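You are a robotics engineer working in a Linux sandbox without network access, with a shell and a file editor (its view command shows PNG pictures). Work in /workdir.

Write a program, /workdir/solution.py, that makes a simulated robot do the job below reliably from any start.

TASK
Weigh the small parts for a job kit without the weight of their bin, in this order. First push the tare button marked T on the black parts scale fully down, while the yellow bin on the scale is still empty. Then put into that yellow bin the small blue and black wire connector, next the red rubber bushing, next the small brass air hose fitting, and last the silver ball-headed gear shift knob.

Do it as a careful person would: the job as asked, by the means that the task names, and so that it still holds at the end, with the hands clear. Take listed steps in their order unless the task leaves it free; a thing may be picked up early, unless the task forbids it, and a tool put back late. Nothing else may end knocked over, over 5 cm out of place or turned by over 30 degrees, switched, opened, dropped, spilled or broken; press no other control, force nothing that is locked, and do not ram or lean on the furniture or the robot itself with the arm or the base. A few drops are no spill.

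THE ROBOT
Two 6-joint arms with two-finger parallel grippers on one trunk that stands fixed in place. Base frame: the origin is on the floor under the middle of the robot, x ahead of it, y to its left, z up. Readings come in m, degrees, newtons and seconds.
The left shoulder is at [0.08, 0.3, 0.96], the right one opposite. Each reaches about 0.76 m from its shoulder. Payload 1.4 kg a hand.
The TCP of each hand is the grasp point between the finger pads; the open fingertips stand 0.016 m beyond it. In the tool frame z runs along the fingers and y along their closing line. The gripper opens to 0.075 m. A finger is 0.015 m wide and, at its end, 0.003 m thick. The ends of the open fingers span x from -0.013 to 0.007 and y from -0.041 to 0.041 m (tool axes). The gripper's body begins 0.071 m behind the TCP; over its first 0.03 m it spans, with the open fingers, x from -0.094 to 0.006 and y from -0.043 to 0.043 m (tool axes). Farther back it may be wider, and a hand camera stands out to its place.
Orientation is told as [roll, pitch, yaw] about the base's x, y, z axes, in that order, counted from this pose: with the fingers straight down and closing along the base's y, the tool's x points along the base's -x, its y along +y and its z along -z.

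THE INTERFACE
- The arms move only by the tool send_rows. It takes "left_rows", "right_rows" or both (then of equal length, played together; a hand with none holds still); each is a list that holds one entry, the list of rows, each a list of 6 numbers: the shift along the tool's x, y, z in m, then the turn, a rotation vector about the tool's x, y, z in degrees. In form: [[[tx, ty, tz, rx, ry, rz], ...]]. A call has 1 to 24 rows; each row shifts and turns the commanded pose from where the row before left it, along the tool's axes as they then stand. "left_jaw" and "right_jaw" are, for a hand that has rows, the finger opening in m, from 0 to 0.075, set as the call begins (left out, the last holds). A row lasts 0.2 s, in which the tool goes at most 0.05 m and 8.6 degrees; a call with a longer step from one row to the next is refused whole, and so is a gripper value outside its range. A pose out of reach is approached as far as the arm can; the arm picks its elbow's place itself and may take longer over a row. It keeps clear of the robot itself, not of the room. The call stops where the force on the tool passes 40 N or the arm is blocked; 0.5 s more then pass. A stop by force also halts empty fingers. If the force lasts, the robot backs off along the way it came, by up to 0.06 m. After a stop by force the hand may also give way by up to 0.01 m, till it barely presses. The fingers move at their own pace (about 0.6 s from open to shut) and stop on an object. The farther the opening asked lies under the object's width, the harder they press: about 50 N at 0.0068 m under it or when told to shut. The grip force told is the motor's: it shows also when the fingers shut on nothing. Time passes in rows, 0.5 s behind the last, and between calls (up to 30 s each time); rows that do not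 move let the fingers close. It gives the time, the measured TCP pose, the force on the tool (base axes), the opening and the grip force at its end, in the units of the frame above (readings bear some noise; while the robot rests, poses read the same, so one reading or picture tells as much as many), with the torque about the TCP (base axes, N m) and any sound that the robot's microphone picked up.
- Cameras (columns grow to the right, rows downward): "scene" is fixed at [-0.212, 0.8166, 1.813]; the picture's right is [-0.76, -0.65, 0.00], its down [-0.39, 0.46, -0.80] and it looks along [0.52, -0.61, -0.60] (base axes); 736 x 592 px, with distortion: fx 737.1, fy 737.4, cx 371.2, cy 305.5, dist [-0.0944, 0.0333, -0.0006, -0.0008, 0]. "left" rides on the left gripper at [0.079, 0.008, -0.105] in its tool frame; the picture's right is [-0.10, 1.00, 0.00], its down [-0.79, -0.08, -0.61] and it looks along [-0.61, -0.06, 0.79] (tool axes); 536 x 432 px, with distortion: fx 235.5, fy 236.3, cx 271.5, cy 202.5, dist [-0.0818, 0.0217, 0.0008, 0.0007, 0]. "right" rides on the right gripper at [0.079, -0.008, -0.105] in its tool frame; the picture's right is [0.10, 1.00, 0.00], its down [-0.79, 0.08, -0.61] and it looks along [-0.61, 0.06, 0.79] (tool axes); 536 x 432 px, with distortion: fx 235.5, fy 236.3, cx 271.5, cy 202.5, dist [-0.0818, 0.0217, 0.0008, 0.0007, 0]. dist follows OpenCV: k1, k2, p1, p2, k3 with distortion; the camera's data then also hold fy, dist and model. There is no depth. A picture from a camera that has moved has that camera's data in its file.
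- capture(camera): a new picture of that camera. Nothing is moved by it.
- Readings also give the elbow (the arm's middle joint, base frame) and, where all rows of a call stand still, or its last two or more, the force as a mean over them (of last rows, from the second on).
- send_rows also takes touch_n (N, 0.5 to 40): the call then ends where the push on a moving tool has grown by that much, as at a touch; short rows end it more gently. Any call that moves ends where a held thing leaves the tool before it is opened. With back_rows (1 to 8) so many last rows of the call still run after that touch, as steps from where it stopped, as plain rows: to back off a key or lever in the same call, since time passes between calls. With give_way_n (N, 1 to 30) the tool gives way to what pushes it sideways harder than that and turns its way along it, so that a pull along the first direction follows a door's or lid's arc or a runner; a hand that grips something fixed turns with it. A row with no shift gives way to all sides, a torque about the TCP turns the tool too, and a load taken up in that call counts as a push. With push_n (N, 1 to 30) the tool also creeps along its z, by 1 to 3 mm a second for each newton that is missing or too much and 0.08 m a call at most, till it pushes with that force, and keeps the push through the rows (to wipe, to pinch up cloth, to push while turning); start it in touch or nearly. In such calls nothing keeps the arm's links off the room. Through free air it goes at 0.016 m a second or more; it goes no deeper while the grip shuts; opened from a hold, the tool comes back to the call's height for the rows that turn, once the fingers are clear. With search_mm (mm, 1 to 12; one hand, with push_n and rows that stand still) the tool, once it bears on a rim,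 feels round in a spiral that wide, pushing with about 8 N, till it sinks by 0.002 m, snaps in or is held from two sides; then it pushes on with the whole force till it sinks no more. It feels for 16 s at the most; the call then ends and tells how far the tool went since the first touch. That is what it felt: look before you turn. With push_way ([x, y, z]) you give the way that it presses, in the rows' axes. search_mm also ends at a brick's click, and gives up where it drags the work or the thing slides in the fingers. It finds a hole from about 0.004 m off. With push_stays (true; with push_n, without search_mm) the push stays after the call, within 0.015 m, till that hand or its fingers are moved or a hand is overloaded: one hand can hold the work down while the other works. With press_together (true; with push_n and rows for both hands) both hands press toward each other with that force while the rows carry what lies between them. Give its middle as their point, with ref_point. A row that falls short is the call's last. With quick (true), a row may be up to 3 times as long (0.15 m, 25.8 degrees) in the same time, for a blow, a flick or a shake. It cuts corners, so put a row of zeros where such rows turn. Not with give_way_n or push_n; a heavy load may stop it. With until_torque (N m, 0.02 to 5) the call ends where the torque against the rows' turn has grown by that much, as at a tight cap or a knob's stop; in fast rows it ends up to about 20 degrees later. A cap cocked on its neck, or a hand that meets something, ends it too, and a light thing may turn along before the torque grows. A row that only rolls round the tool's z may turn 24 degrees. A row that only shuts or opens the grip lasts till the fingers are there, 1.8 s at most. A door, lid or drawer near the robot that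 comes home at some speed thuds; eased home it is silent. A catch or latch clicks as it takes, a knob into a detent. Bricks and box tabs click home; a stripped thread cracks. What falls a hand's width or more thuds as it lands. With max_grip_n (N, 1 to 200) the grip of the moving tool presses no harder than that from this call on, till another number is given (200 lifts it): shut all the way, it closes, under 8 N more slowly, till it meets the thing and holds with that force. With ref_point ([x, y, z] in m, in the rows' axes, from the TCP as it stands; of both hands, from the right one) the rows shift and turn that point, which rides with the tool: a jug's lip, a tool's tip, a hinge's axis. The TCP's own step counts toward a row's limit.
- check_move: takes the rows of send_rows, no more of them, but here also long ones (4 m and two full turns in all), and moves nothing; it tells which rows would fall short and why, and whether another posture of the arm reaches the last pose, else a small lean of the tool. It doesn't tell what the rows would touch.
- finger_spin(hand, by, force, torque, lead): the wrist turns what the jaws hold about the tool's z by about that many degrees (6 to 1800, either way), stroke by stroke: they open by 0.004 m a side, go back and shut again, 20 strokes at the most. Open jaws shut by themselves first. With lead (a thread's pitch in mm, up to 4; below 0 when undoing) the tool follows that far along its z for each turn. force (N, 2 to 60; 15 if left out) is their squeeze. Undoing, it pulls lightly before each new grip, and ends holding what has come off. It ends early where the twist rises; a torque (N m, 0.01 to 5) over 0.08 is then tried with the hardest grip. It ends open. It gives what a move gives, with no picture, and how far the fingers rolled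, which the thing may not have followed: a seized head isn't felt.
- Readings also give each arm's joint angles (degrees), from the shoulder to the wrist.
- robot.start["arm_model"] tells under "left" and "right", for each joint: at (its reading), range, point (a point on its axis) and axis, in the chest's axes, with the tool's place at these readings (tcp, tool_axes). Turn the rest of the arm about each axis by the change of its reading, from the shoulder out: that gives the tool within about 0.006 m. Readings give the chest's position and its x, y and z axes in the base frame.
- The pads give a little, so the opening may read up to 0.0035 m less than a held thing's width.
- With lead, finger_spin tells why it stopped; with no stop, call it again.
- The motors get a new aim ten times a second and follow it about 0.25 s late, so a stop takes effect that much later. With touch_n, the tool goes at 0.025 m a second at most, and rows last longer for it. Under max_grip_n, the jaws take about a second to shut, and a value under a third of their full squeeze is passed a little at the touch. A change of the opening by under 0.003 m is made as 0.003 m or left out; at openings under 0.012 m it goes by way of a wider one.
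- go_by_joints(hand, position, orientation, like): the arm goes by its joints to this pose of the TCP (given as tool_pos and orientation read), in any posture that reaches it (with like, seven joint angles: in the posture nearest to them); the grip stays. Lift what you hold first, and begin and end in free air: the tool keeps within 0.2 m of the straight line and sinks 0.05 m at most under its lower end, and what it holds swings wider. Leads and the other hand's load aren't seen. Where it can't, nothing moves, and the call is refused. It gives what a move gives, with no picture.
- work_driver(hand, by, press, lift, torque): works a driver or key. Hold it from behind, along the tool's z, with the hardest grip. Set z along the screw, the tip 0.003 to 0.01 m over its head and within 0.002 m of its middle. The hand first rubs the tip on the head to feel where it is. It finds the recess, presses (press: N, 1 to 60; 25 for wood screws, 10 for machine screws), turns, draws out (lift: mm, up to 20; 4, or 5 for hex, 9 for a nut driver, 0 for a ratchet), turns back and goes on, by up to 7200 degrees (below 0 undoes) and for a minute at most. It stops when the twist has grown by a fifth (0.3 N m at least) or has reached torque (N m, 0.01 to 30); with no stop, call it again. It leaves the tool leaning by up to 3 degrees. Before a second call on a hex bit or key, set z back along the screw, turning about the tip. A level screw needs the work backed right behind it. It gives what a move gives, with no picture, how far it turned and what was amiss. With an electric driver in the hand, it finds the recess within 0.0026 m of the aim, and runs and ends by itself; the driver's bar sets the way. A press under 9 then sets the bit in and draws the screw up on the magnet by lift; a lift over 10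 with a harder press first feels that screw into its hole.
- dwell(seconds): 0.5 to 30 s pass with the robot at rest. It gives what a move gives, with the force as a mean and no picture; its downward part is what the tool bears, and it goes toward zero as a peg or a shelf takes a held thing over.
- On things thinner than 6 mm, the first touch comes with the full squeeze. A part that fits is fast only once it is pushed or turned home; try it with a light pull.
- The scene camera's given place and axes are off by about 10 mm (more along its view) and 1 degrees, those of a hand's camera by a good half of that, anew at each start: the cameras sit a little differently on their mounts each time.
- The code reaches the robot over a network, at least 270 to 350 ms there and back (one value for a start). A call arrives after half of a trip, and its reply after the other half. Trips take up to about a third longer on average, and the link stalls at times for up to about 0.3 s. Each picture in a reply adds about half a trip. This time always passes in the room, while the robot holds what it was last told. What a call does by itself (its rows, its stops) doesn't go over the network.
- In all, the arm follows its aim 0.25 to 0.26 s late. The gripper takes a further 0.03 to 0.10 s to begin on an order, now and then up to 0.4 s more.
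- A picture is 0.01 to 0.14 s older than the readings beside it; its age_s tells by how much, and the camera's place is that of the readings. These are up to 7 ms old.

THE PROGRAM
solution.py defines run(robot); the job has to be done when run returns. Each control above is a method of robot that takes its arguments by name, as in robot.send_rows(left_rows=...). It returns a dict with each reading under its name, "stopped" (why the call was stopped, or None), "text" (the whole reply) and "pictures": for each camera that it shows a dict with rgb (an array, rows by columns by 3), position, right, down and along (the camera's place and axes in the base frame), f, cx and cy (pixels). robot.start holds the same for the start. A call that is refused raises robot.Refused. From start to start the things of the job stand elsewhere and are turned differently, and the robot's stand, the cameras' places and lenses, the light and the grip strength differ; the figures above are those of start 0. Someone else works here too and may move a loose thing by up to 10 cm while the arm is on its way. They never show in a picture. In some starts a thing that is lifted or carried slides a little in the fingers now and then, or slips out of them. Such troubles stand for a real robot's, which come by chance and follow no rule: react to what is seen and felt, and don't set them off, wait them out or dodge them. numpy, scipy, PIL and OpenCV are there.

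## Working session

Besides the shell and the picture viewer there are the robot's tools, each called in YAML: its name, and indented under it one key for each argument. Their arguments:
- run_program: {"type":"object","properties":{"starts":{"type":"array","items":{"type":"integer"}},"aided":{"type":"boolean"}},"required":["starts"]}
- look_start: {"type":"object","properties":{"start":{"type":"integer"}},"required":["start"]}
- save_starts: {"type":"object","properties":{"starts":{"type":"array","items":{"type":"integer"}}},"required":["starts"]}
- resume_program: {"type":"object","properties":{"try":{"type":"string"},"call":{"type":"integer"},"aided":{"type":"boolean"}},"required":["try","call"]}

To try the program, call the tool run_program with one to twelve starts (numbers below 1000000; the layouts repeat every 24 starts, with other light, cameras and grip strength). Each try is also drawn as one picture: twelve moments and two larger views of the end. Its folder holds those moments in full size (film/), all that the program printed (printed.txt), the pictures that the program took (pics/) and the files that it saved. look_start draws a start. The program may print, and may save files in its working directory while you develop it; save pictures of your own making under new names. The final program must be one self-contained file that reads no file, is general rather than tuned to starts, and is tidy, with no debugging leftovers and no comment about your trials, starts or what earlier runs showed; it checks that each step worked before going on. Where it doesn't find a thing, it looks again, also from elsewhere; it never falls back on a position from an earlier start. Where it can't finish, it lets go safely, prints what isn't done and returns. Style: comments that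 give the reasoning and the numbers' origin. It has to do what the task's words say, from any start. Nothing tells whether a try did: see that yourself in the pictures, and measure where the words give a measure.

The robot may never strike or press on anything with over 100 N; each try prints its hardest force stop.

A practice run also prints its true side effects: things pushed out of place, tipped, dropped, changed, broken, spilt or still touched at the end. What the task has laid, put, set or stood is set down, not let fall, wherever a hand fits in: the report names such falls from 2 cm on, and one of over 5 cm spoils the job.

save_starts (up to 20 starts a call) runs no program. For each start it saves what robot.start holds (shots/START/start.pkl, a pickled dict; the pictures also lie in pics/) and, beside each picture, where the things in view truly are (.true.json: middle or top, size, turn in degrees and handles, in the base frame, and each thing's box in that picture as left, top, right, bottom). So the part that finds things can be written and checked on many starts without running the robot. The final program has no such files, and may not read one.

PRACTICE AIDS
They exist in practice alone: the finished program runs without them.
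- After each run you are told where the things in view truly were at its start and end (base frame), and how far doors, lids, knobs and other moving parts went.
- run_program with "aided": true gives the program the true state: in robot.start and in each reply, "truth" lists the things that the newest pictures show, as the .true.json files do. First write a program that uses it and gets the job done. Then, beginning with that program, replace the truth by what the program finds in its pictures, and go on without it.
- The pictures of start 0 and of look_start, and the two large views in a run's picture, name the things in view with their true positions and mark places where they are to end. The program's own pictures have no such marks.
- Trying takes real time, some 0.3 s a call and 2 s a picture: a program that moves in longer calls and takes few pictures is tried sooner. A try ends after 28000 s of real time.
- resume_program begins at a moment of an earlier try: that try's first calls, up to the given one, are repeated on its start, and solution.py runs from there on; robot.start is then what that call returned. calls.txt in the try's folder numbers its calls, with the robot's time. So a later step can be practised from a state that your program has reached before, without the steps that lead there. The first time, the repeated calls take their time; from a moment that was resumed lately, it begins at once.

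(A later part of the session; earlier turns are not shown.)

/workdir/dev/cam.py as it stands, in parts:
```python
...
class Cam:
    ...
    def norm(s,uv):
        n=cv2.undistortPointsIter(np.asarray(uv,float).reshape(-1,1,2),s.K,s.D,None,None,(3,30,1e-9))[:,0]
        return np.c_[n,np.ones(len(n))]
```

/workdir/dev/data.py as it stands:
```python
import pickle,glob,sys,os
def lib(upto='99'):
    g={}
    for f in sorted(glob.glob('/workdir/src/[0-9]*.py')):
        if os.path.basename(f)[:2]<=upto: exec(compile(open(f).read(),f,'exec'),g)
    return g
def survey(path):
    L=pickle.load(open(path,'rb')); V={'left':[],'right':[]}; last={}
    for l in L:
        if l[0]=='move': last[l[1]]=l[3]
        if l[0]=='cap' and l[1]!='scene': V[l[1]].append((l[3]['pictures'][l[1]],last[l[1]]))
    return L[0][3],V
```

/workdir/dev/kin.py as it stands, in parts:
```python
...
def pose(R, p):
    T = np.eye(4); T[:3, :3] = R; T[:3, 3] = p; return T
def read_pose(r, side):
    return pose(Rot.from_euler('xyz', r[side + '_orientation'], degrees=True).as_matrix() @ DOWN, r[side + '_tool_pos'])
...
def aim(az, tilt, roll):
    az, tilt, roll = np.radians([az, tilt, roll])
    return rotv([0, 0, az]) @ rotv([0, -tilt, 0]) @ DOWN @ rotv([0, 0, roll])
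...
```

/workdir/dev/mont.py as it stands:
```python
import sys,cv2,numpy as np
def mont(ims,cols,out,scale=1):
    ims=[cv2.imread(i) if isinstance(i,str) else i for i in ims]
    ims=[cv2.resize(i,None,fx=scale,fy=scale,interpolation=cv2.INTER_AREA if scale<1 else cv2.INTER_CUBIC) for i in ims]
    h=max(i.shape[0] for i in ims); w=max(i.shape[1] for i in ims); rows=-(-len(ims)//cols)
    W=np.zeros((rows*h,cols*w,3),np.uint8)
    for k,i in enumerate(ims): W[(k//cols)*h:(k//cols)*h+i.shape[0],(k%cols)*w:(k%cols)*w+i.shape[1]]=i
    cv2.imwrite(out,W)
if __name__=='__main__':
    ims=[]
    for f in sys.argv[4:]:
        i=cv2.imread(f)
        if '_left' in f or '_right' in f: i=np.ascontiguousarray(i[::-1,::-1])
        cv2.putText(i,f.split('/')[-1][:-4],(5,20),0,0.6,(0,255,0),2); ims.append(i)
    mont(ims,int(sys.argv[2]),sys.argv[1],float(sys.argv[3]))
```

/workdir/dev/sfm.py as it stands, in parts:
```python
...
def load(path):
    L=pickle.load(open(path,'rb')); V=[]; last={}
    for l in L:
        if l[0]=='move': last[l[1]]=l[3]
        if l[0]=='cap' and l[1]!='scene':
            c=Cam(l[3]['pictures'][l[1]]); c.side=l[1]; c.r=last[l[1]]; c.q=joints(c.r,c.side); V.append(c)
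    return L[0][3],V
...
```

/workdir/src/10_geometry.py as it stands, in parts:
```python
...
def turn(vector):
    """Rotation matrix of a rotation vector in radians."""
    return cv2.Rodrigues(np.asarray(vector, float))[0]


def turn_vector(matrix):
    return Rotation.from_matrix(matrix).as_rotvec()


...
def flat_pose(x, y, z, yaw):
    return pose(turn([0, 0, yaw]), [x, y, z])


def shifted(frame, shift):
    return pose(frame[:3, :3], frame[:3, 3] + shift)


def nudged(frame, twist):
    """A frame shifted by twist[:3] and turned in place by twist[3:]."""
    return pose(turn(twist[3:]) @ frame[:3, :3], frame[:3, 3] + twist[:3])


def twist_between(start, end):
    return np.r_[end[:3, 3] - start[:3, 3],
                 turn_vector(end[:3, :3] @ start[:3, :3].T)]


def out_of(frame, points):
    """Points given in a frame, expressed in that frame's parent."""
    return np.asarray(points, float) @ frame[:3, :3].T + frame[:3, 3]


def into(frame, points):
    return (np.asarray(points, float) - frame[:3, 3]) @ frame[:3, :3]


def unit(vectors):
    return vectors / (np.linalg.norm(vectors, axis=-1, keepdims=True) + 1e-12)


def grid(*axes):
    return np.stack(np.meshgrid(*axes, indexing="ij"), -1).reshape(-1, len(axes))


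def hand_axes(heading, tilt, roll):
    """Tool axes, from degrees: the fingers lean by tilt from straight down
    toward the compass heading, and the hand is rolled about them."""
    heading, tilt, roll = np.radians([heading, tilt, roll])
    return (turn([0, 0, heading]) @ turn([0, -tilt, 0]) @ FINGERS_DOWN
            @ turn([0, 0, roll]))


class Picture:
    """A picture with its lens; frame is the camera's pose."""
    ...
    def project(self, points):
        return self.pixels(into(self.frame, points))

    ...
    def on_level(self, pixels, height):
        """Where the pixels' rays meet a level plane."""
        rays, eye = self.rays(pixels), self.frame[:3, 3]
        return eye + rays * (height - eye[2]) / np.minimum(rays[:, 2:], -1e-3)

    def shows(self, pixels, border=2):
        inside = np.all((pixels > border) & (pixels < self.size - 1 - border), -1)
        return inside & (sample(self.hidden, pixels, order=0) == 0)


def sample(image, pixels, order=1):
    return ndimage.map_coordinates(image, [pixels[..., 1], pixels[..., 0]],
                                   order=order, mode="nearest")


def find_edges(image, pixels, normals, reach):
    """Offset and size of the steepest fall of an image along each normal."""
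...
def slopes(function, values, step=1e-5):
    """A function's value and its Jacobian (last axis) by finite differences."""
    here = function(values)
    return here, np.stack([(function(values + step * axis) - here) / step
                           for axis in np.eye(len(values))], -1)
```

View /workdir/pics/a.png

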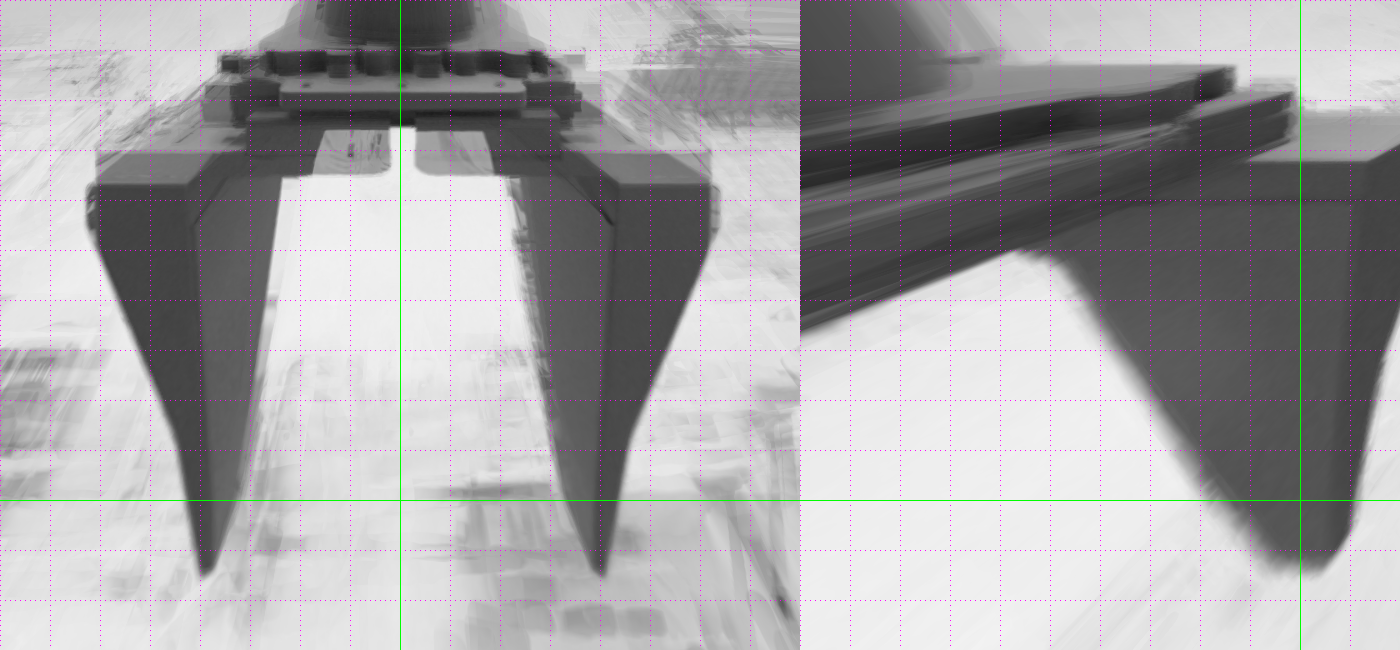

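```bash
cd /workdir/src
cat > 20_arm_model.py <<'E'

# ------------------------------------------------------------ the arm's build

class Chain:
    """Closed-form kinematics, with lengths and ranges from the arm model.

    A vertical axis turns a plane that holds three parallel joints; the last two
    axes meet in one point of that plane, the wrist.
    """

    def __init__(self, start, side):
        model, real = start["arm_model"][side], [0, 1, 3, 4, 5, 6]
        chest = np.array(start["chest position"])
        points = np.array(model["point"])[real] + chest
        axes = unit(np.array(model["axis"])[real])
        tool = pose(np.array(model["tool_axes"]).T, np.array(model["tcp"]) + chest)
        wrist = points[5] + axes[5] * ((points[4] - points[5]) @ axes[5])
        self.root = np.r_[points[0][:2], points[1][2]]
        self.lengths = np.linalg.norm(
            np.diff([self.root, *points[1:4], wrist], axis=0), axis=1)
        self.wrist = into(tool, wrist)
        angles, _, own_axes = self.solve(tool[:3, :3], tool[:3, 3])
        sense = np.sign((own_axes * axes).sum(1))[:, None]
        room = np.array(model["range"])[real] - np.array(model["at"])[real, None]
        self.limits = np.sort(angles[:, None] + sense * room, axis=1)
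        # A nearly straight elbow gains no reach and moves in jerks.
        self.limits[2, 0] = 14

    def solve(self, rotation, position):
        """Joint angles (degrees), points and axes for one or many tool poses."""
        offset, upper, fore, link = self.lengths
        wrist = position + rotation @ self.wrist
        outward = unit((wrist - self.root) * [1, 1, 0])
        across = np.cross(UP, outward)
        shoulder = self.root + offset * outward
        fingers = np.broadcast_to(rotation[..., 2], wrist.shape)
        aside = (fingers * across).sum(-1)
        link_way = unit(fingers - aside[..., None] * across)
        knuckle = wrist - link * link_way

        def lean(way):
            return np.arctan2((way * outward).sum(-1), way[..., 2])

        span = np.linalg.norm(knuckle - shoulder, axis=-1)
        bend = np.arccos(np.clip((span ** 2 - upper ** 2 - fore ** 2)
                                 / (2 * upper * fore), -1, 1))
        raised = lean(knuckle - shoulder) - np.arctan2(
            fore * np.sin(bend), upper + fore * np.cos(bend))
        elbow = shoulder + upper * (np.sin(raised)[..., None] * outward
                                    + np.cos(raised)[..., None] * UP)
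        pitch = (lean(link_way) - raised - bend + np.pi) % (2 * np.pi) - np.pi
        hinge = np.cross(across, link_way)
        roll = np.arctan2(-(rotation[..., 1] * hinge).sum(-1),
                          (rotation[..., 0] * hinge).sum(-1))
        angles = [np.arctan2(outward[..., 1], outward[..., 0]), raised, bend,
                  pitch, np.arcsin(aside), roll]
        return (np.degrees(np.stack(angles, -1)),
                np.stack([shoulder - offset * outward, shoulder, elbow, knuckle,
                          wrist, wrist], -2),
                np.stack([np.cross(outward, across), across, across, across,
                          -hinge, fingers], -2))

    def room(self, rotation, position):
        """Degrees left to the nearest joint limit; below 0 is out of reach."""
        angles = self.solve(rotation, position)[0]
        return np.minimum(angles - self.limits[:, 0],
                          self.limits[:, 1] - angles).min(-1)


FULLY_OPEN = 0.075
FINGERTIP = np.array([0.0, 0.0, 0.016])
# Straight stretches of a finger's outline as the hand camera sees it, measured
# in its pictures: (x, distance from the pad, z) in tool axes at both ends, and
# whether the free side lies away from (+1) or toward (-1) the other finger.
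FINGER_EDGES = [((0.006, 0.0030, 0.013), (0.006, 0.0066, -0.007), 1),
                ((0.006, 0.0085, -0.015), (0.006, 0.0210, -0.045), 1),
                ((-0.013, 0.0, 0.006), (-0.040, 0.0016, -0.024), -1)]
# Cross sections of the wedge-shaped finger: z, least x, greatest x, thickness.
FINGER_SECTIONS = np.array([[-0.071, -0.080, 0.007, 0.024],
                            [-0.050, -0.064, 0.007, 0.023],
                            [-0.011, -0.028, 0.007, 0.007],
                            [0.010, -0.010, 0.007, 0.0035],
                            [0.016, -0.005, 0.004, 0.002]])


def finger_points(opening, sign, levels, across=2):
    """Points on both faces of one finger, in tool axes."""
    points = []
    for z in levels:
        low, high, thick = (np.interp(z, FINGER_SECTIONS[:, 0], column)
                            for column in FINGER_SECTIONS.T[1:])
        points.append(grid(np.linspace(low, high, across),
                           sign * (opening / 2 + np.array([0, thick])), [z]))
    return np.concatenate(points)


def hand_silhouette(picture, mount, opening):
    """Mask of the pixels that the hand covers in its own camera."""
    mask = np.zeros_like(picture.hidden)
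    pieces = [finger_points(opening, sign, FINGER_SECTIONS[k:k + 2, 0])
              for sign in (-1, 1) for k in range(len(FINGER_SECTIONS) - 1)]
    pieces.append(grid([-0.09, 0.007], [-0.05, 0.05], [-0.056, -0.2]))
    for piece in pieces:
        corners = picture.pixels(into(mount, piece)).round().astype(np.int32)
        cv2.fillConvexPoly(mask, cv2.convexHull(corners), 1)
    return cv2.dilate(mask, np.ones((5, 5), np.uint8))


def finger_outline(picture, mount, opening):
    """Points of FINGER_EDGES, their pixels and normals toward the free side."""
    points, normals = [], []
    for sign in (-1, 1):
        for first, last, free in FINGER_EDGES:
            line = (np.linspace(first, last, 12) + [0, opening / 2, 0]) * [1, sign, 1]
            along = np.gradient(picture.pixels(into(mount, line)), axis=0)
            normal = unit(along[:, ::-1] * [1, -1])
            points.append(line)
            normals.append(normal * np.sign(normal[:, :1]) * sign * free)
    points = np.concatenate(points)
    return points, picture.pixels(into(mount, points)), np.concatenate(normals)


def fit_mount(told, shots):
    """The camera's true pose in the tool frame, from (picture, opening) pairs
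    that show the dark fingers before something brighter. Also gives the share of
    the outline that was found."""
    darkness = [-picture.rgb.max(2).astype(np.float32) for picture, _ in shots]
    # The mount is off by about 6 mm, so three times that is searched.
    shifts = grid(*[np.arange(-0.018, 0.0181, 0.002)] * 3)
    score = 0
    for (picture, opening), dark in zip(shots, darkness):
        points, _, normals = finger_outline(picture, told, opening)
        pixels = picture.pixels(into(told, points - shifts[:, None]))
        step = sample(dark, pixels - 3 * normals) - sample(dark, pixels + 3 * normals)
        score = score + np.clip(step, -40, 40).mean(1)
    twist = np.r_[shifts[score.argmax()], 0, 0, 0]
    spread = np.array([0.006] * 3 + [0.007] * 3)
    for reach in (6, 3, 2):
        found = []
        for (picture, opening), dark in zip(shots, darkness):
            points, pixels, normals = finger_outline(picture, nudged(told, twist), opening)
            offset, fall = find_edges(dark, pixels, normals, reach)
            sure = fall > 15
            found.append((picture, points[sure], normals[sure],
                          (pixels + offset[:, None] * normals)[sure]))

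        def misses(trial, found=found):
            mount = nudged(told, trial)
            return np.concatenate(
                [((picture.pixels(into(mount, points)) - seen) * normals).sum(1)
                 for picture, points, normals, seen in found] + [0.4 * trial / spread])

        fit = least_squares(misses, twist, loss="cauchy", f_scale=reach / 4, x_scale=spread)
        twist = fit.x
    share = (np.abs(fit.fun[:-6]) < 1).sum() / (len(points) * len(shots))
    return nudged(told, twist), share
E
cat > 30_bin.py <<'E'

# ------------------------------------------------- the bin, used as a landmark

# The bin's frame lies in the middle of its underside, with +y toward the front,
# which is half as high as the other walls; the side walls slope down to it.
BIN_HALF_WIDTH, BIN_HALF_LENGTH, BIN_HEIGHT = 0.0525, 0.09, 0.075
BIN_WALL, BIN_FRONT_HEIGHT, BIN_SLOPE_START = 0.003, 0.0375, 0.054
BIN_CORNERS = np.array([
    [x, y, z] for x in (-BIN_HALF_WIDTH, BIN_HALF_WIDTH) for y, z in [
        (-BIN_HALF_LENGTH, 0), (BIN_HALF_LENGTH, 0), (BIN_HALF_LENGTH, BIN_FRONT_HEIGHT),
        (BIN_SLOPE_START, BIN_HEIGHT), (-BIN_HALF_LENGTH, BIN_HEIGHT)]])
# Heights of the bench and of the scale's plate. Each hand measures its own
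# height against the bin, so an error of a centimetre or two here cancels.
BENCH = 0.93
PLATE = BENCH + 0.018


def yellowness(rgb):
    """High on the bin; low on the mat, and on wood and paper, which hold blue."""
    red, green, blue = np.moveaxis(rgb.astype(np.float32), -1, 0)
    return np.minimum(red, 1.2 * green) - blue


def yellow_mask(rgb):
    hue, saturation, value = cv2.split(cv2.cvtColor(rgb, cv2.COLOR_RGB2HSV))
    return (hue >= 18) & (hue <= 33) & (saturation > 160) & (value > 70)


def silhouette_match(picture, evidence, bin_frame):
    """Sum of the evidence under the bin's outline, as a share of that area."""
    hull = cv2.convexHull(picture.project(out_of(bin_frame, BIN_CORNERS)).astype(np.float32))
    mask = np.zeros_like(picture.hidden)
    cv2.fillConvexPoly(mask, (hull * 16).round().astype(np.int32), 1, shift=4)
    return cv2.mean(evidence, mask)[0] * cv2.countNonZero(mask), cv2.contourArea(hull)


def find_bin(picture):
    """The bin's pose from one picture, or None. Each broad yellow patch is tried;
    the bin is the one that its outline covers best from a place within reach."""
    # Opening by 9 pixels takes the yellow cord out.
    mask = cv2.morphologyEx(yellow_mask(picture.rgb).astype(np.uint8), cv2.MORPH_CLOSE,
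                            np.ones((3, 3), np.uint8))
    mask = cv2.morphologyEx(mask, cv2.MORPH_OPEN, np.ones((9, 9), np.uint8))
    count, labels, stats, middles = cv2.connectedComponentsWithStats(mask)
    best, best_overlap = None, 0.7
    for label in range(1, count):
        area = stats[label, cv2.CC_STAT_AREA]
        x, y, _ = picture.on_level(middles[label], PLATE + BIN_HEIGHT / 2)[0]
        if area < 1200 or not (0.25 < x < 0.95 and abs(y) < 0.7):
            continue
        evidence = np.where(labels == label, 1, picture.hidden - 1.0).astype(np.float32)

        def overlap(place, evidence=evidence, area=area):
            frame = flat_pose(place[0], place[1], PLATE, place[2])
            return silhouette_match(picture, evidence, frame)[0] / area

        starts = [np.array([x, y, yaw]) for yaw in np.radians(np.arange(-180, 180, 15))]
        first = max(starts, key=overlap)
        for start in (first, first + [0, 0, np.pi]):
            fit = minimize(lambda place: -overlap(place), start, method="Nelder-Mead", options={
                "initial_simplex": start + np.r_[[[0, 0, 0]], np.diag([0.01, 0.01, 0.1])],
                "xatol": 5e-4, "fatol": 1e-3})
            if -fit.fun > best_overlap:
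                best, best_overlap = flat_pose(*fit.x[:2], PLATE, fit.x[2]), -fit.fun
    return best


def bin_outline(picture, bin_frame):
    """Points along the bin's outline, their pixels and outward normals."""
    corners = out_of(bin_frame, BIN_CORNERS)
    local = into(picture.frame, corners)
    # The hull is taken as seen toward the bin, which holds even if a corner
    # lies beside the lens.
    toward = unit(local.mean(0))
    sideways = unit(np.cross([0, 1, 0], toward))
    flat = local @ np.c_[sideways, np.cross(toward, sideways)] / np.maximum(
        local @ toward, 1e-3)[:, None]
    order = ConvexHull(flat).vertices
    points, ways = [], []
    for first, last in zip(corners[order], corners[np.roll(order, -1)]):
        count = int(np.linalg.norm(last - first) / 0.004)
        points += list(np.linspace(first, last, count + 1)[1:-1])
        ways += [unit(last - first)] * (count - 1)
    points = np.array(points)
    pixels = picture.project(points)
    along = picture.project(points + 1e-4 * np.array(ways)) - pixels
    return points, pixels, unit(along[:, ::-1] * [1, -1])


class PoseFilter:
    """Kalman filter for the gap between a hand's read and true pose.

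    "True" means relative to the bin as first located, which is all the job needs.
    The gap is modelled by its causes, so that what is learnt in one posture
    carries over to the next; every picture that shows the bin corrects it.
    """

    # Spreads before the first picture, in the order of the state.
    SPREAD = np.r_[
        np.radians([0.15, 0.15, 0.15, 0.25, 0.25, 0.3]),  # play in each joint
        np.radians([0.8, 0.8, 0.8, 1.5, 1.5, 1.5]),  # zero of each joint
        np.radians([1.5, 1.5, 3.0]),  # sag of the lifting joints per metre of lever
        [0.003] * 3, np.radians([2.0] * 3),  # seat of the hand on the wrist
        [0.015, 0.015, 0.006], np.radians([0.3, 0.3, 2.0]),  # pose of the bin
        0.5]  # pixels by which blur widens a bright outline
    PLAY, BIN_SLIDE = slice(0, 6), [21, 22, 26]

    def __init__(self, chain, bin_frame):
        self.chain, self.bin_frame = chain, bin_frame
        self.state = np.zeros(len(self.SPREAD))
        self.covariance = np.diag(self.SPREAD ** 2)

    def effects(self, read):
        """The twist of the tool that each entry of the state causes."""
        rotation, tcp = read[:3, :3], read[:3, 3]
        _, points, axes = self.chain.solve(rotation, tcp)
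        joints = np.c_[np.cross(axes, tcp - points), axes]
        levers = np.linalg.norm((points[4] - points[1:4])[:, :2], axis=1)
        seat = np.kron(np.eye(2), rotation.T)
        of_bin = np.eye(6)
        of_bin[3:, :3] = np.cross(np.eye(3), tcp - self.bin_frame[:3, 3])
        return np.r_[joints, joints, joints[1:4] * levers[:, None], seat, of_bin,
                     np.zeros((1, 6))].T

    def true(self, read):
        return nudged(read, self.effects(read) @ self.state)

    def to_read(self, true):
        """The reading at which the hand truly has this pose."""
        read = true
        for _ in range(3):
            read = nudged(true, -self.effects(read) @ self.state)
        return read

    def doubt_bin(self):
        """Allow for the bin having been nudged on the scale."""
        self.covariance[self.BIN_SLIDE, self.BIN_SLIDE] += np.array([0.002, 0.002, 0.015]) ** 2

    def correct(self, picture, read, mount):
        """Fit the bin's outline and give the picture its true camera pose.
        Tells how many points of the outline agree."""
        # The play is taken up anew by every move.
        self.state[self.PLAY] = self.covariance[self.PLAY] = self.covariance[:, self.PLAY] = 0
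        self.covariance[self.PLAY, self.PLAY] = np.diag(self.SPREAD[self.PLAY] ** 2)
        # Only seven mixtures of the state show: the twist and the widening.
        shown = np.r_[self.effects(read), np.eye(len(self.state))[-1:]]
        expected, doubt = shown @ self.state, shown @ self.covariance @ shown.T
        fit = self.fit_outline(picture, lambda twist: nudged(read, twist) @ mount,
                               expected, doubt)
        agreeing = 0
        if fit is not None:
            found, left_doubt, agreeing = fit
            gain = self.covariance @ shown.T @ np.linalg.inv(doubt)
            self.state += gain @ (found - expected)
            self.covariance += gain @ (left_doubt - doubt) @ gain.T
        picture.frame = self.true(read) @ mount
        return agreeing

    def fit_outline(self, picture, camera_at, expected, doubt):
        yellow = yellowness(picture.rgb)
        mask = cv2.GaussianBlur(yellow_mask(picture.rgb).astype(np.float32), (0, 0), 1.0)
        found, weight = expected.copy(), np.linalg.inv(doubt)
        # The clean mask guides the wide search; the plain colour has the finer edge.
        for image, least, reach in ([(mask, 0.3, reach) for reach in (40, 25, 15, 8, 5)]
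                                    + [(yellow, 15, 3), (yellow, 15, 2)]):
            picture.frame = camera_at(found[:6])
            points, pixels, normals = bin_outline(picture, self.bin_frame)
            offset, fall = find_edges(image, pixels, normals, reach)
            seen = pixels + offset[:, None] * normals
            in_view = picture.shows(pixels, 4)
            sure = (in_view & (fall > least) & picture.shows(seen + 2 * normals)
                    & (sample(mask, seen - 3 * normals) > 0.5))
            if sure.sum() < 15:
                return None
            points, normals, seen = points[sure], normals[sure], seen[sure]

            def misses(trial, points=points, normals=normals, seen=seen):
                pixels = picture.pixels(into(camera_at(trial[:6]), points))
                return ((pixels - seen) * normals).sum(1) + trial[6]

            for _ in range(3):
                miss, slope = slopes(misses, found)
                # Neighbours along an edge err alike, so each counts as good to
                # half the reach only; far outliers count hardly at all.
                trust = 1 / (1 + (3 * miss / reach) ** 2) / (reach / 2) ** 2
                information = weight + slope.T @ (trust[:, None] * slope)
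                found -= np.linalg.solve(
                    information, slope.T @ (trust * miss) + weight @ (found - expected))
        agreeing = (np.abs(misses(found)) < 1).sum()
        if agreeing < max(15, 0.55 * in_view.sum()):
            return None
        return found, np.linalg.inv(information), agreeing
E
cat > 00_head.py <<'E'
import cv2
import numpy as np
from scipy import ndimage
from scipy.optimize import least_squares, minimize
from scipy.spatial import ConvexHull
from scipy.spatial.transform import Rotation
E
cd ../dev; cat > t1.py <<'E'
from data import *; globals().update(lib('30'))
from kin import read_pose
import json,time
np.set_printoptions(suppress=True,linewidth=170,precision=1)
for s in range(20):
    st=pickle.load(open(f'../shots/{s}/start.pkl','rb')); T={t['name']:t for t in json.load(open(f'../shots/{s}/pics/000_scene.true.json'))['things']}
    t=time.time(); B=find_bin(Picture(st['pictures']['scene']))
    print(s,None if B is None else np.r_[(B[:2,3]-T['parts bin']['centre'][:2])*1000,np.degrees(turn_vector(B[:3,:3])[2])],end='; ')
print(time.time()-t)
def blob(pic,X,kind):
    u=pic.project(np.array(X))
    if not pic.shows(u[None],12)[0]: return None
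    g=grid(np.arange(-.014,.014,.0005),np.arange(-.014,.014,.0005),[0]); v=sample(pic.rgb.min(2).astype(float),pic.project(g+X))
    w=np.maximum(v-(v.max()+np.median(v))/2,0); return (g*w[:,None]).sum(0)[:2]/w.sum()*1000
for p in sorted(glob.glob('../runs/005_*/log.pkl'))[:int(sys.argv[1])]:
    st,V=survey(p); T={t['name']:t for t in st['truth']}; B=flat_pose(*T['parts bin']['centre'][:2],PLATE,0)
    for s in V:
        M=np.linalg.inv(read_pose(st,s))@Picture(st['pictures'][s]).frame
        M2,sh=fit_mount(M,[(Picture(a),b[s+'_width']) for a,b in V[s][:2]])
        F=PoseFilter(Chain(st,s),B); print(p,s,'share %.2f'%sh)
        for a,b in V[s][2:]:
            pic=Picture(a); rd=pic.frame@np.linalg.inv(M); pic.hidden=hand_silhouette(pic,M2,b[s+'_width'])
            T0=F.true(rd); n=F.correct(pic,rd,M2); T1=F.true(rd); k=np.r_[[1000]*3,[57.3]*3]
            print('  n',n,'innov',twist_between(T0,T1)*k,'tot(tool)',np.kron(np.eye(2),rd[:3,:3].T)@twist_between(rd,T1)*k,'T',blob(pic,T['parts scale tare button']['handles'][0],0),'b%.1f'%F.state[-1])
E
python3 t1.py 3
```

```text
0 [33.5 -9.7  1.3]; 1 [ 5.5 -7.   1.3]; 2 [-3.3 -4.6  0.5]; 3 [-20.8   9.4  -0.5]; 4 [ 23.5 -40.6  -0.9]; 5 [  4.8 -47.2 179.6]; 6 [ 6.7 -9.  -5. ]; 7 [-5.7 10.1 -0.4]; 8 [ 17.7 -14.1   4.7]; 9 [ -0.1 -17.3 179.4]; 10 [-7.4  7.5  1.3]; 11 [-17.   10.2   2. ]; 12 [0.5 4.8 0.2]; 13 [-15.2  18.   -0. ]; 14 [ 7.4 12.6 -0.3]; 15 [  12.7   -7.1 -179.3]; 16 None; 17 [13.6 -8.8 -0.3]; 18 [-10.1  21.7   1.6]; 19 [-1.  -0.2  0.2]; 0.045015811920166016
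../runs/005_start0/log.pkl left share 0.97
  n 127 innov [-1.3 -0.7  5.1 -0.1 -2.9  0.8] tot(tool) [-1.9 -1.  -4.9 -1.1 -2.8 -0.3] T [2.9 0.3] b-0.2
  n 88 innov [-1.1 -1.3 -1.1  0.4  0.2  0. ] tot(tool) [-1.4 -2.5 -3.6 -1.3 -2.5 -0.3] T [ 1.9 -0.3] b-0.2
  n 141 innov [-1.6 -0.8 -0.  -0.2 -0.1 -0. ] tot(tool) [-2.2 -4.  -5.6 -1.2 -2.6 -0.3] T [1.6 0.1] b-0.2
  n 110 innov [-0.3  1.6  0.4  0.8  0.4  0.7] tot(tool) [-4.3 -0.5 -7.5 -2.3 -1.  -0.4] T [1.6 1. ] b-0.1
  n 138 innov [-0.1 -2.2  0.4 -0.  -0.6 -0.1] tot(tool) [-4.4  2.9 -8.1 -2.1  1.1 -0.2] T [1.1 0.9] b0.0
  n 72 innov [-1.6 -2.3  0.3 -0.3  0.3 -0.3] tot(tool) [-3.7 -6.9 -7.5 -0.7 -2.5 -0.3] T None b0.0
  n 129 innov [ 1.2 -0.4  0.5  0.3 -0.3  0.3] tot(tool) [ 3.  -5.  -5.3  1.  -2.8 -0. ] T None b0.0
  n 136 innov [ 0.4  2.1 -0.2  0.3 -0.1  0.3] tot(tool) [ 4.9 -2.1 -6.9  2.5 -1.6  0. ] T [1.  0.1] b0.1
../runs/005_start0/log.pkl right share 0.99
  n 138 innov [-1.6 -1.5  0.5  0.2  1.  -0.8] tot(tool) [ 1.5 -0.8 -1.5 -0.   0.8  1. ] T [1.8 1.1] b-0.0
  n 92 innov [-0.4 -0.8 -0.6  0.1 -0.1 -0. ] tot(tool) [ 2.6 -1.5 -1.2 -0.1  0.7  1.1] T [1.  1.1] b-0.0
  n 141 innov [ 0.  -0.4 -1.8 -0.1 -0.1  0.1] tot(tool) [ 3.5 -2.3 -0.1  0.   0.7  0.9] T [0.8 0.2] b0.0
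  n 130 innov [ 1.1  0.6 -1.8  0.3  0.2  0.4] tot(tool) [ 5.1  1.5  2.1 -0.9  0.4  0.8] T [ 1.2 -0.2] b-0.0
  n 139 innov [-1.1 -0.  -0.4  0.1 -0.3  0.3] tot(tool) [ 0.9  4.5  2.3 -0.8 -0.8  0.6] T None b0.1
  n 76 innov [-1.   3.5  1.2  0.3  0.1  0.4] tot(tool) [ 4.   0.5  1.1 -0.4  0.7  0.5] T None b-0.0
  n 143 innov [ 0.3 -0.5  0.2 -0.2  0.  -0.4] tot(tool) [ 1.3 -2.1  0.5  0.8  0.6  0.7] T [ 1.1 -0. ] b-0.0
  n 142 innov [ 1.3 -1.3 -0.7 -0.1 -0.2 -0.4] tot(tool) [-2.9 -1.6  1.9  1.1 -0.5  0.9] T [1.1 0.2] b0.0
../runs/005_start11/log.pkl left share 0.94
  n 119 innov [ 0.2  5.2 -5.7  2.6  1.9 -2. ] tot(tool) [ 4.4  5.   4.  -0.4  2.7  2.6] T [ 2.3 -0.1] b-0.1
  n 67 innov [ 1.5  1.9  0.9 -0.1 -0.3  0. ] tot(tool) [ 4.4  6.5  3.3 -0.6  2.4  2.7] T [1.3 0.3] b-0.0
  n 120 innov [ 2.7  0.4 -3.   0.3  0.3 -0.2] tot(tool) [ 6.4  7.3  7.1 -0.4  2.7  2.8] T [1.6 0.5] b-0.2
  n 145 innov [ 0.7 -0.2 -0.7 -0.2  0.4 -0.5] tot(tool) [10.5  0.   8.9  1.9  2.1  3.1] T [1.8 1. ] b-0.1
  n 133 innov [-1.1 -2.2 -0.7  0.1  0.2 -0.3] tot(tool) [ 3.1 -4.6 10.1  3.1 -0.5  3.3] T [1.3 1.2] b-0.0
  n 85 innov [-0.9 -1.9  1.3 -0.  -0.3 -0.5] tot(tool) [10.6  5.3  8.3  0.1  2.5  3.5] T None b-0.1
  n 156 innov [ 0.6 -0.2  0.4 -0.   0.4  0.4] tot(tool) [ 1.9  8.2  8.  -2.3  1.4  3. ] T None b-0.1
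  n 118 innov [ 1.3  2.6  0.4  0.3 -0.3  0.4] tot(tool) [-6.4  6.8  9.7 -2.6 -1.4  2.9] T None b-0.0
../runs/005_start11/log.pkl right share 0.99
  n 131 innov [ 2.5 -5.3 -5.4 -3.2  1.5  0.2] tot(tool) [ 2.4 -5.8  5.   2.   2.4 -1.6] T [1.6 0.7] b-0.1
  n 84 innov [-0.9 -0.3  1.5 -0.2 -0.3  0. ] tot(tool) [ 3.  -5.7  3.1  2.3  2.2 -1.7] T [ 0.4 -0. ] b0.0
  n 141 innov [ 0.6  0.8 -2.3 -0.   0.2 -0. ] tot(tool) [ 5.3 -4.7  5.9  2.1  2.4 -1.6] T [1.1 0.2] b-0.1
  n 130 innov [ 0.7  0.8 -0.9 -0.5  1.   0.2] tot(tool) [ 7.2  2.   7.3 -0.3  2.9 -1.8] T [ 1.3 -0.5] b-0.0
  n 142 innov [-0.3  1.2 -0.4 -0.3  0.3  0.1] tot(tool) [ 0.8  3.6  8.2 -2.7  1.  -2. ] T None b0.0
  n 65 innov [-0.8  3.3  1.7  0.4  0.   0.4] tot(tool) [ 8.6 -1.   8.2  1.6  2.5 -1.7] T None b-0.1
  n 129 innov [ 0.1 -0.2  0.3 -0.3  0.  -0.3] tot(tool) [ 2.8 -5.6  8.3  3.6  0.2 -1.7] T None b-0.0
  n 124 innov [ 1.8 -2.6 -0.9 -0.2 -0.2 -0.5] tot(tool) [-4.2 -6.2 11.6  2.6 -2.8 -1.4] T [1.2 0.2] b0.0
../runs/005_start14/log.pkl left share 1.00
  n 132 innov [-2.1 -6.6  9.3 -5.2 -2.6  3.7] tot(tool) [-5.7 -6.8 -7.4  1.1 -4.5 -5.2] T [ 2.9 -0.4] b-0.4
  n 95 innov [-2.6 -0.6 -2.9  0.5  0.1  0. ] tot(tool) [-3.9 -7.5 -4.9  1.  -4.3 -5.1] T [ 2.  -0.7] b-0.3
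  n 119 innov [-3.7 -0.2  2.3 -0.2  0.   0. ] tot(tool) [ -5.8  -8.3 -10.1   0.8  -4.3  -5.1] T [1.5 0. ] b-0.2
  n 114 innov [-0.2  1.1 -0.1 -0.  -0.4  0.7] tot(tool) [ -9.4  -0.9 -11.6  -2.   -3.5  -5.5] T [ 1.7 -0.8] b-0.2
  n 147 innov [-0.3 -3.1  0.4 -0.  -0.7 -0.3] tot(tool) [ -7.3   4.4 -11.9  -3.7  -0.5  -5.1] T [2.1 0.4] b-0.1
  n 57 innov [-2.2 -0.9  0.9 -0.1  0.2 -0.4] tot(tool) [ -9.2 -10.3 -13.6   1.1  -4.4  -4.7] T None b-0.1
  n 150 innov [ 1.6 -0.7  1.2  0.1 -0.1  0.2] tot(tool) [  2.5 -10.7 -12.2   3.7  -2.4  -4.6] T None b-0.0
  n 151 innov [ 1.6  1.9 -0.9  0.1 -0.1  0.2] tot(tool) [  7.   -7.3 -14.5   4.    0.8  -4.5] T [1.  0.1] b-0.0
../runs/005_start14/log.pkl right share 0.99
  n 136 innov [-0.7  1.2  5.   0.7 -0.7  0.6] tot(tool) [-2.4  1.3 -4.4 -0.8 -0.8 -0.2] T [1.7 0.9] b0.0
  n 112 innov [-1.  -2.1 -3.   0.3 -0.2  0.2] tot(tool) [ 0.4 -0.  -2.5 -1.  -1.1 -0.4] T [1.1 0.1] b0.0
  n 140 innov [ 0.2 -0.4 -0.3 -0.3 -0.  -0.1] tot(tool) [-0.5  0.1 -3.1 -0.8 -1.  -0.4] T None b0.1
  n 105 innov [ 0.8  0.3 -1.4  0.2 -0.2  0.2] tot(tool) [-0.3 -0.2 -1.6 -0.4 -1.4 -0.4] T None b0.1
  n 138 innov [-2.5  0.4  0.3  0.3 -0.9  0.2] tot(tool) [-2.1  0.5 -3.3  1.2 -1.3 -0.5] T [ 0.3 -0.4] b0.3
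  n 54 innov [-0.5  3.  -0.1  0.   0.2  0.4] tot(tool) [-1.   2.9 -3.8 -1.1 -1.  -0.9] T None b0.2
  n 131 innov [ 0.5  0.5  0.6 -0.1 -0.3 -0.4] tot(tool) [ 1.6  1.9 -4.2 -1.2 -0.2 -0.7] T None b0.3
  n 140 innov [ 0.7 -3.1 -0.6 -0.2  0.  -0.3] tot(tool) [-0.2  0.4 -5.1 -0.5  0.5 -0.6] T [0.8 0.2] b0.3
```

```bash
cd /workdir/dev
cat > views.py <<'E'
from data import *; globals().update(lib('30'))
from kin import read_pose
out=[]
for p in sorted(glob.glob('../runs/005_*/log.pkl')):
    st,V=survey(p); T={t['name']:t for t in st['truth']}; B=flat_pose(*T['parts bin']['centre'][:2],PLATE,0)
    for s in V:
        M=np.linalg.inv(read_pose(st,s))@Picture(st['pictures'][s]).frame
        M2,sh=fit_mount(M,[(Picture(a),b[s+'_width']) for a,b in V[s][:2]])
        F=PoseFilter(Chain(st,s),B); ns=[]
        for k,(a,b) in enumerate(V[s][2:]):
            pic=Picture(a); rd=pic.frame@np.linalg.inv(M); pic.hidden=hand_silhouette(pic,M2,b[s+'_width'])
            ns.append(int(F.correct(pic,rd,M2))); out.append(dict(run=p,side=s,k=k,pic=pic.__dict__,truth=T,bin=B))
        if min(ns)<40: print(p,s,sh,ns)
pickle.dump(out,open('views.pkl','wb'))
E
python3 views.py; cat >> data.py <<'E'
def views(Picture,path='/workdir/dev/views.pkl'):
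    V=pickle.load(open(path,'rb'))
    for v in V:
        p=Picture.__new__(Picture); p.__dict__=v['pic']; v['pic']=p
    return V
E
cat > g2.py <<'E'
from data import *; globals().update(lib('30'))
from mont import mont
V=views(Picture); ims=[]
def rect(pic,o,ex,ey,res=0.00025):
    xs=np.arange(-.04,.04,res); ys=np.arange(-.045,.025,res); P=o+xs[None,:,None]*ex+ys[:,None,None]*ey
    im=cv2.remap(pic.rgb[:,:,::-1].copy(),pic.project(P).astype(np.float32),None,cv2.INTER_CUBIC); im=(255*(im/255)**0.7).astype(np.uint8)
    im[20::40,::4]=(255,0,255); im[::4,::40]=(255,0,255); im[180,::2]=im[::2,160]=(0,255,0); return im
for n in ['wire connector','sway bar bushing','air fitting','shift knob']:
    S=[];U=[]
    for v in V:
        t=v['truth'][n]; o=np.r_[t['centre'][:2],BENCH]; pic=v['pic']; d=pic.frame[:3,3]-o; a=np.radians(t['yaw']); ex=np.array([np.cos(a),np.sin(a),0])
        if not pic.shows(pic.project(o+grid([-.025,.025],[-.025,.025],[0,.03]))).all(): continue
        if n in('sway bar bushing','air fitting'): ex=unit(np.cross(UP,d))
        S.append((abs(unit(d)@np.cross(ex,UP))**3/np.linalg.norm(d),len(S),pic,o,ex,-UP)); U.append((unit(d)[2]**2/np.linalg.norm(d),len(U),pic,o+UP*{'w':.012,'a':0.019}.get(n[0],0.027 if 'sway' in n else 0.017),ex,np.cross(ex,UP)))
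    ims+=[rect(*s[2:]) for s in sorted(S)[::-1][:3]+sorted(U)[::-1][:1]]
mont(ims,4,'../pics/a.png')
E
python3 g2.py
```

```text
(no output)
```

View /workdir/pics/a.png

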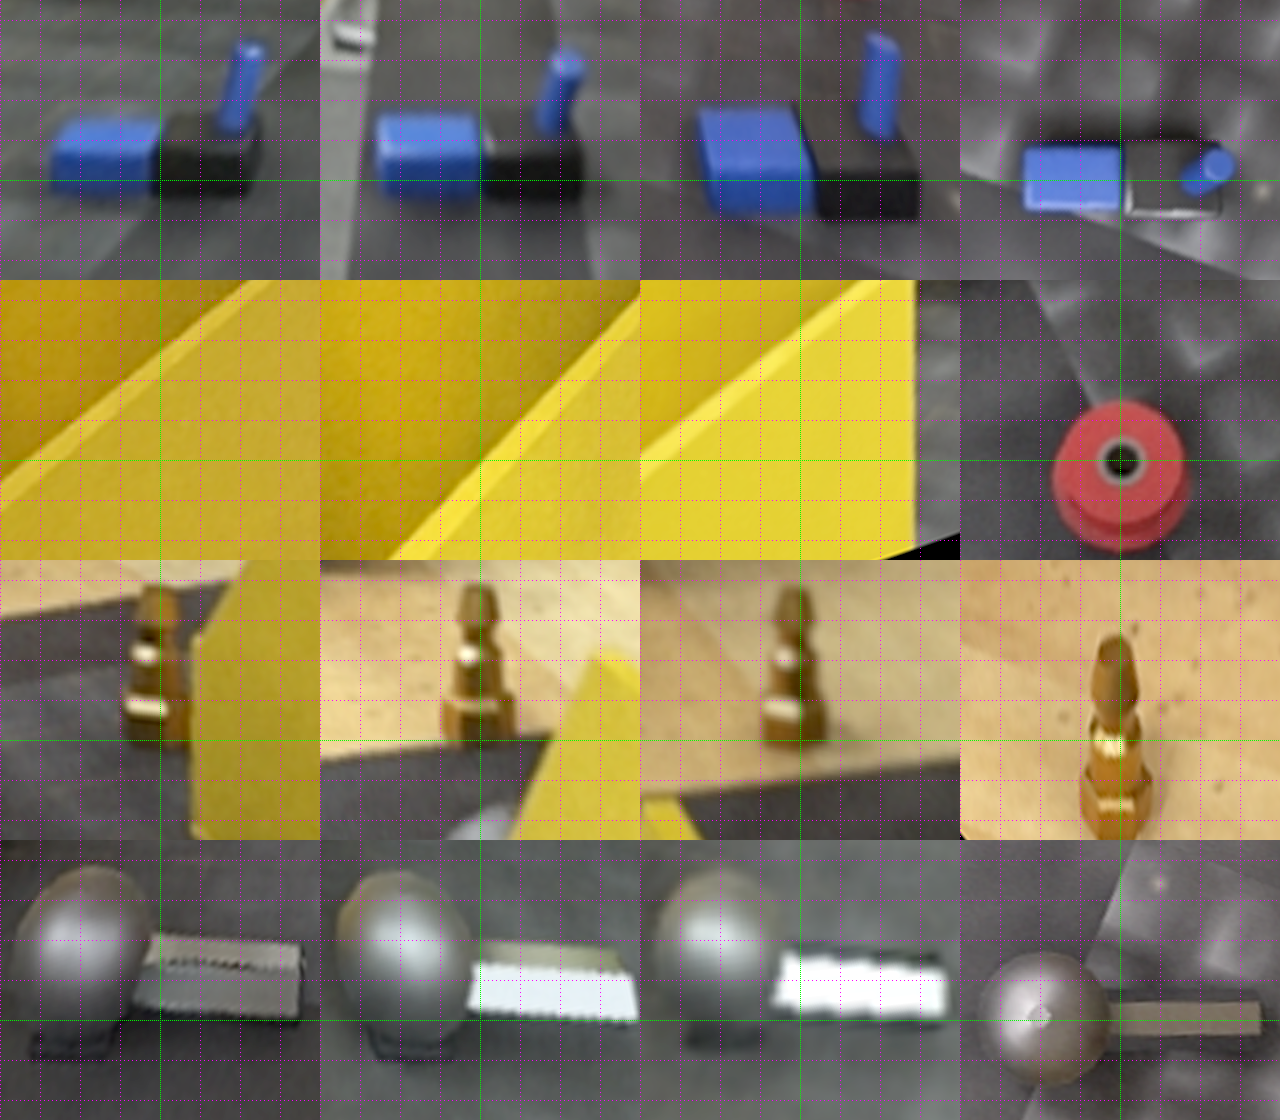

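```bash
cd /workdir/src
python3 - <<'E'
s=open('20_arm_model.py').read()
s=s.replace('''    def room(self, rotation, position):''','''    def angles(self, tool):
        return self.solve(tool[:3, :3], tool[:3, 3])[0]

    def forward(self, angles):
        """The tool's pose at these joint angles."""
        swing, raised, bend, pitch, aside, roll = np.radians(angles)
        leans = np.r_[np.pi / 2, np.cumsum([raised, bend, pitch])]
        wrist = [self.lengths @ np.sin(leans), 0, self.lengths @ np.cos(leans)]
        rotation = (turn([0, 0, swing]) @ turn([0, leans[-1], 0])
                    @ turn([-aside, 0, 0]) @ turn([0, 0, roll]))
        return pose(rotation, self.root + turn([0, 0, swing]) @ wrist - rotation @ self.wrist)

    def lifted(self, tool, height):
        """The pose raised by the shoulder alone. The bench is at shoulder height,
        so this goes almost straight up, and it never leaves the arm's reach."""
        angles, points, _ = self.solve(tool[:3, :3], tool[:3, 3])
        angles[1] -= np.degrees(height / np.linalg.norm((tool[:3, 3] - points[1])[:2]))
        return self.forward(angles)

    def room(self, rotation, position):''')
open('20_arm_model.py','w').write(s)
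s=open('30_bin.py').read()
a=s.index("    def effects(self"); b=s.index("    def true(self")
s=s[:a]+'''    def effects(self, read):
        """The twist of the tool that each entry of the state causes, for one
        read pose or a stack of them."""
        rotation, tcp = read[..., :3, :3], read[..., None, :3, 3]
        _, points, axes = self.chain.solve(rotation, tcp[..., 0, :])
        levers = np.linalg.norm((points[..., 4:5, :] - points)[..., :2], axis=-1, keepdims=True)
        tool_axes, base_axes = rotation.swapaxes(-1, -2), np.eye(3) + 0 * rotation

        def about(ways, centre):
            return np.concatenate([np.cross(ways, tcp - centre), ways], -1)

        def along(ways):
            return np.concatenate([ways, 0 * ways], -1)

        joints = about(axes, points)
        return np.concatenate(
            [joints, joints, (joints * levers)[..., 1:4, :],
             along(tool_axes), about(tool_axes, tcp),
             along(base_axes), about(base_axes, self.bin_frame[:3, 3]),
             0 * joints[..., :1, :]], -2).swapaxes(-1, -2)

'''+s[b:]
open('30_bin.py','w').write(s)
E
cat > ../dev/e3.py <<'E'
import pickle
class H:
    def __init__(s,robot,side):
        s.robot,s.side=robot,side; s.r=robot.start; s.chain=Chain(robot.start,side); s.cmd=s.read()
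        s.told=np.linalg.inv(s.cmd)@Picture(robot.start['pictures'][side]).frame
    def read(s): return pose(Rotation.from_euler('xyz',s.r[s.side+'_orientation'],degrees=True).as_matrix()@FINGERS_DOWN,s.r[s.side+'_tool_pos'])
    def send(s,G,step=0.03,tag=None,**kw):
        A=s.cmd; d=G[:3,3]-A[:3,3]; w=turn_vector(A[:3,:3].T@G[:3,:3]); n=int(max(1,np.ceil(np.linalg.norm(d)/step),np.ceil(np.degrees(np.linalg.norm(w))/8)))
        rows=[[*map(float,(A[:3,:3]@turn(w*i/n)).T@d/n),*map(float,np.degrees(w/n))] for i in range(n)]
        s.r=s.robot.send_rows(**{s.side+'_rows':[rows]},**kw); s.cmd=G
        if tag is not None: print(tag,'t',s.r['clock'],s.r['stopped'],'cmd-read',(twist_between(s.read(),G)[:3]*1000).round(1),'tip',(out_of(s.F.true(s.read()),FINGERTIP)*1000).round(1),'F',s.r[s.side+'_ft_force'])
    def pic(s): return Picture(s.robot.capture(camera=s.side)['pictures'][s.side])
    def look(s):
        p=s.pic(); rd=p.frame@np.linalg.inv(s.told); p.hidden=hand_silhouette(p,s.mount,s.r[s.side+'_width']); print('look',s.F.correct(p,rd,s.mount)); return p
    def settle(s,G,gain,n=4):
        o=[]
        for i in range(n):
            e=twist_between(s.read(),s.F.to_read(G)); o.append((e[:3]*1000).round(1))
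            s.send(shifted(s.cmd,gain*e[:3]))
        print('settle',gain,*o,(twist_between(s.read(),s.F.to_read(G))[:3]*1000).round(1))
def run(robot):
    T={t['name']:t for t in robot.start['truth']}; B=flat_pose(*T['parts bin']['centre'][:2],PLATE,0)
    for side,sg in(('right',-1),('left',1)):
        h=H(robot,side); h.F=PoseFilter(h.chain,B)
        h.send(pose(FINGERS_DOWN,[0.3,sg*0.3,1.0])); h.send(pose(hand_axes(0,62,0),[0.4,sg*0.3,1.22]))
        h.mount,sh=fit_mount(h.told,[(h.pic(),0.075)])
        L=pose(hand_axes(-sg*20,33,0),[0.4,sg*0.18,1.13]); h.send(L); h.look()
        if side=='right':
            b=np.array(T['parts scale tare button']['handles'][0]); R=hand_axes(30,34,0)
            G=pose(R,b-R@FINGERTIP)
            h.send(h.F.to_read(shifted(G,0.06*UP)),right_jaw=0.0); h.look(); h.settle(shifted(G,0.06*UP),0.0); h.settle(shifted(G,0.06*UP),1.0)
            h.send(shifted(h.cmd,-0.045*UP),0.01); h.look(); h.settle(shifted(G,0.012*UP),0.7)
            for i in range(9): h.send(shifted(h.cmd,-0.003*UP),tag='press')
            h.send(shifted(h.cmd,0.06*UP),0.01,tag='up'); h.look()
        else:
            G=pose(hand_axes(3,66,0),[0.66,0.33,1.0]); h.send(h.F.to_read(shifted(G,0.05*UP))); h.look(); h.send(h.F.to_read(G)); h.settle(G,0.7)
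            for i in range(14):
                h.send(shifted(h.cmd,-0.004*UP),tag='cam %.1f'%((h.F.true(h.read())@h.told)[2,3]*1000-930))
                if h.r['left_ft_force'][2]>22 or h.r['stopped']: break
            print(twist_between(h.told,h.mount)); robot.capture(camera='scene'); h.pic()
            h.send(shifted(h.cmd,0.1*UP))
        h.send(L)
E
cat [0-3]*.py ../dev/e3.py > ../solution.py; cd ../dev; python3 - <<'E'
from data import *; globals().update(lib('30'))
st=pickle.load(open('../shots/6/start.pkl','rb'))
for s in ('left','right'):
    c=Chain(st,s); T=pose(hand_axes(10,40,60),[0.55,0.1,1.0]); print(c.lengths,c.wrist,c.limits.round().tolist(),np.abs(c.forward(c.angles(T))-T).max())
E
```

```text
[0.02000025 0.26400754 0.25218977 0.07402849] [-4.39616511e-02  3.32018325e-05 -1.66234300e-01] [[-173.0, 148.0], [-88.0, 118.0], [14.0, 161.0], [-74.0, 102.0], [-88.0, 88.0], [-118.0, 118.0]] 1.007194327939942e-12
[0.02000025 0.2640489  0.25217873 0.07406662] [-4.39202043e-02 -5.54561955e-05 -1.66271460e-01] [[-148.0, 173.0], [-88.0, 118.0], [14.0, 161.0], [-74.0, 102.0], [-88.0, 88.0], [-118.0, 118.0]] 0.009459812918951038
```

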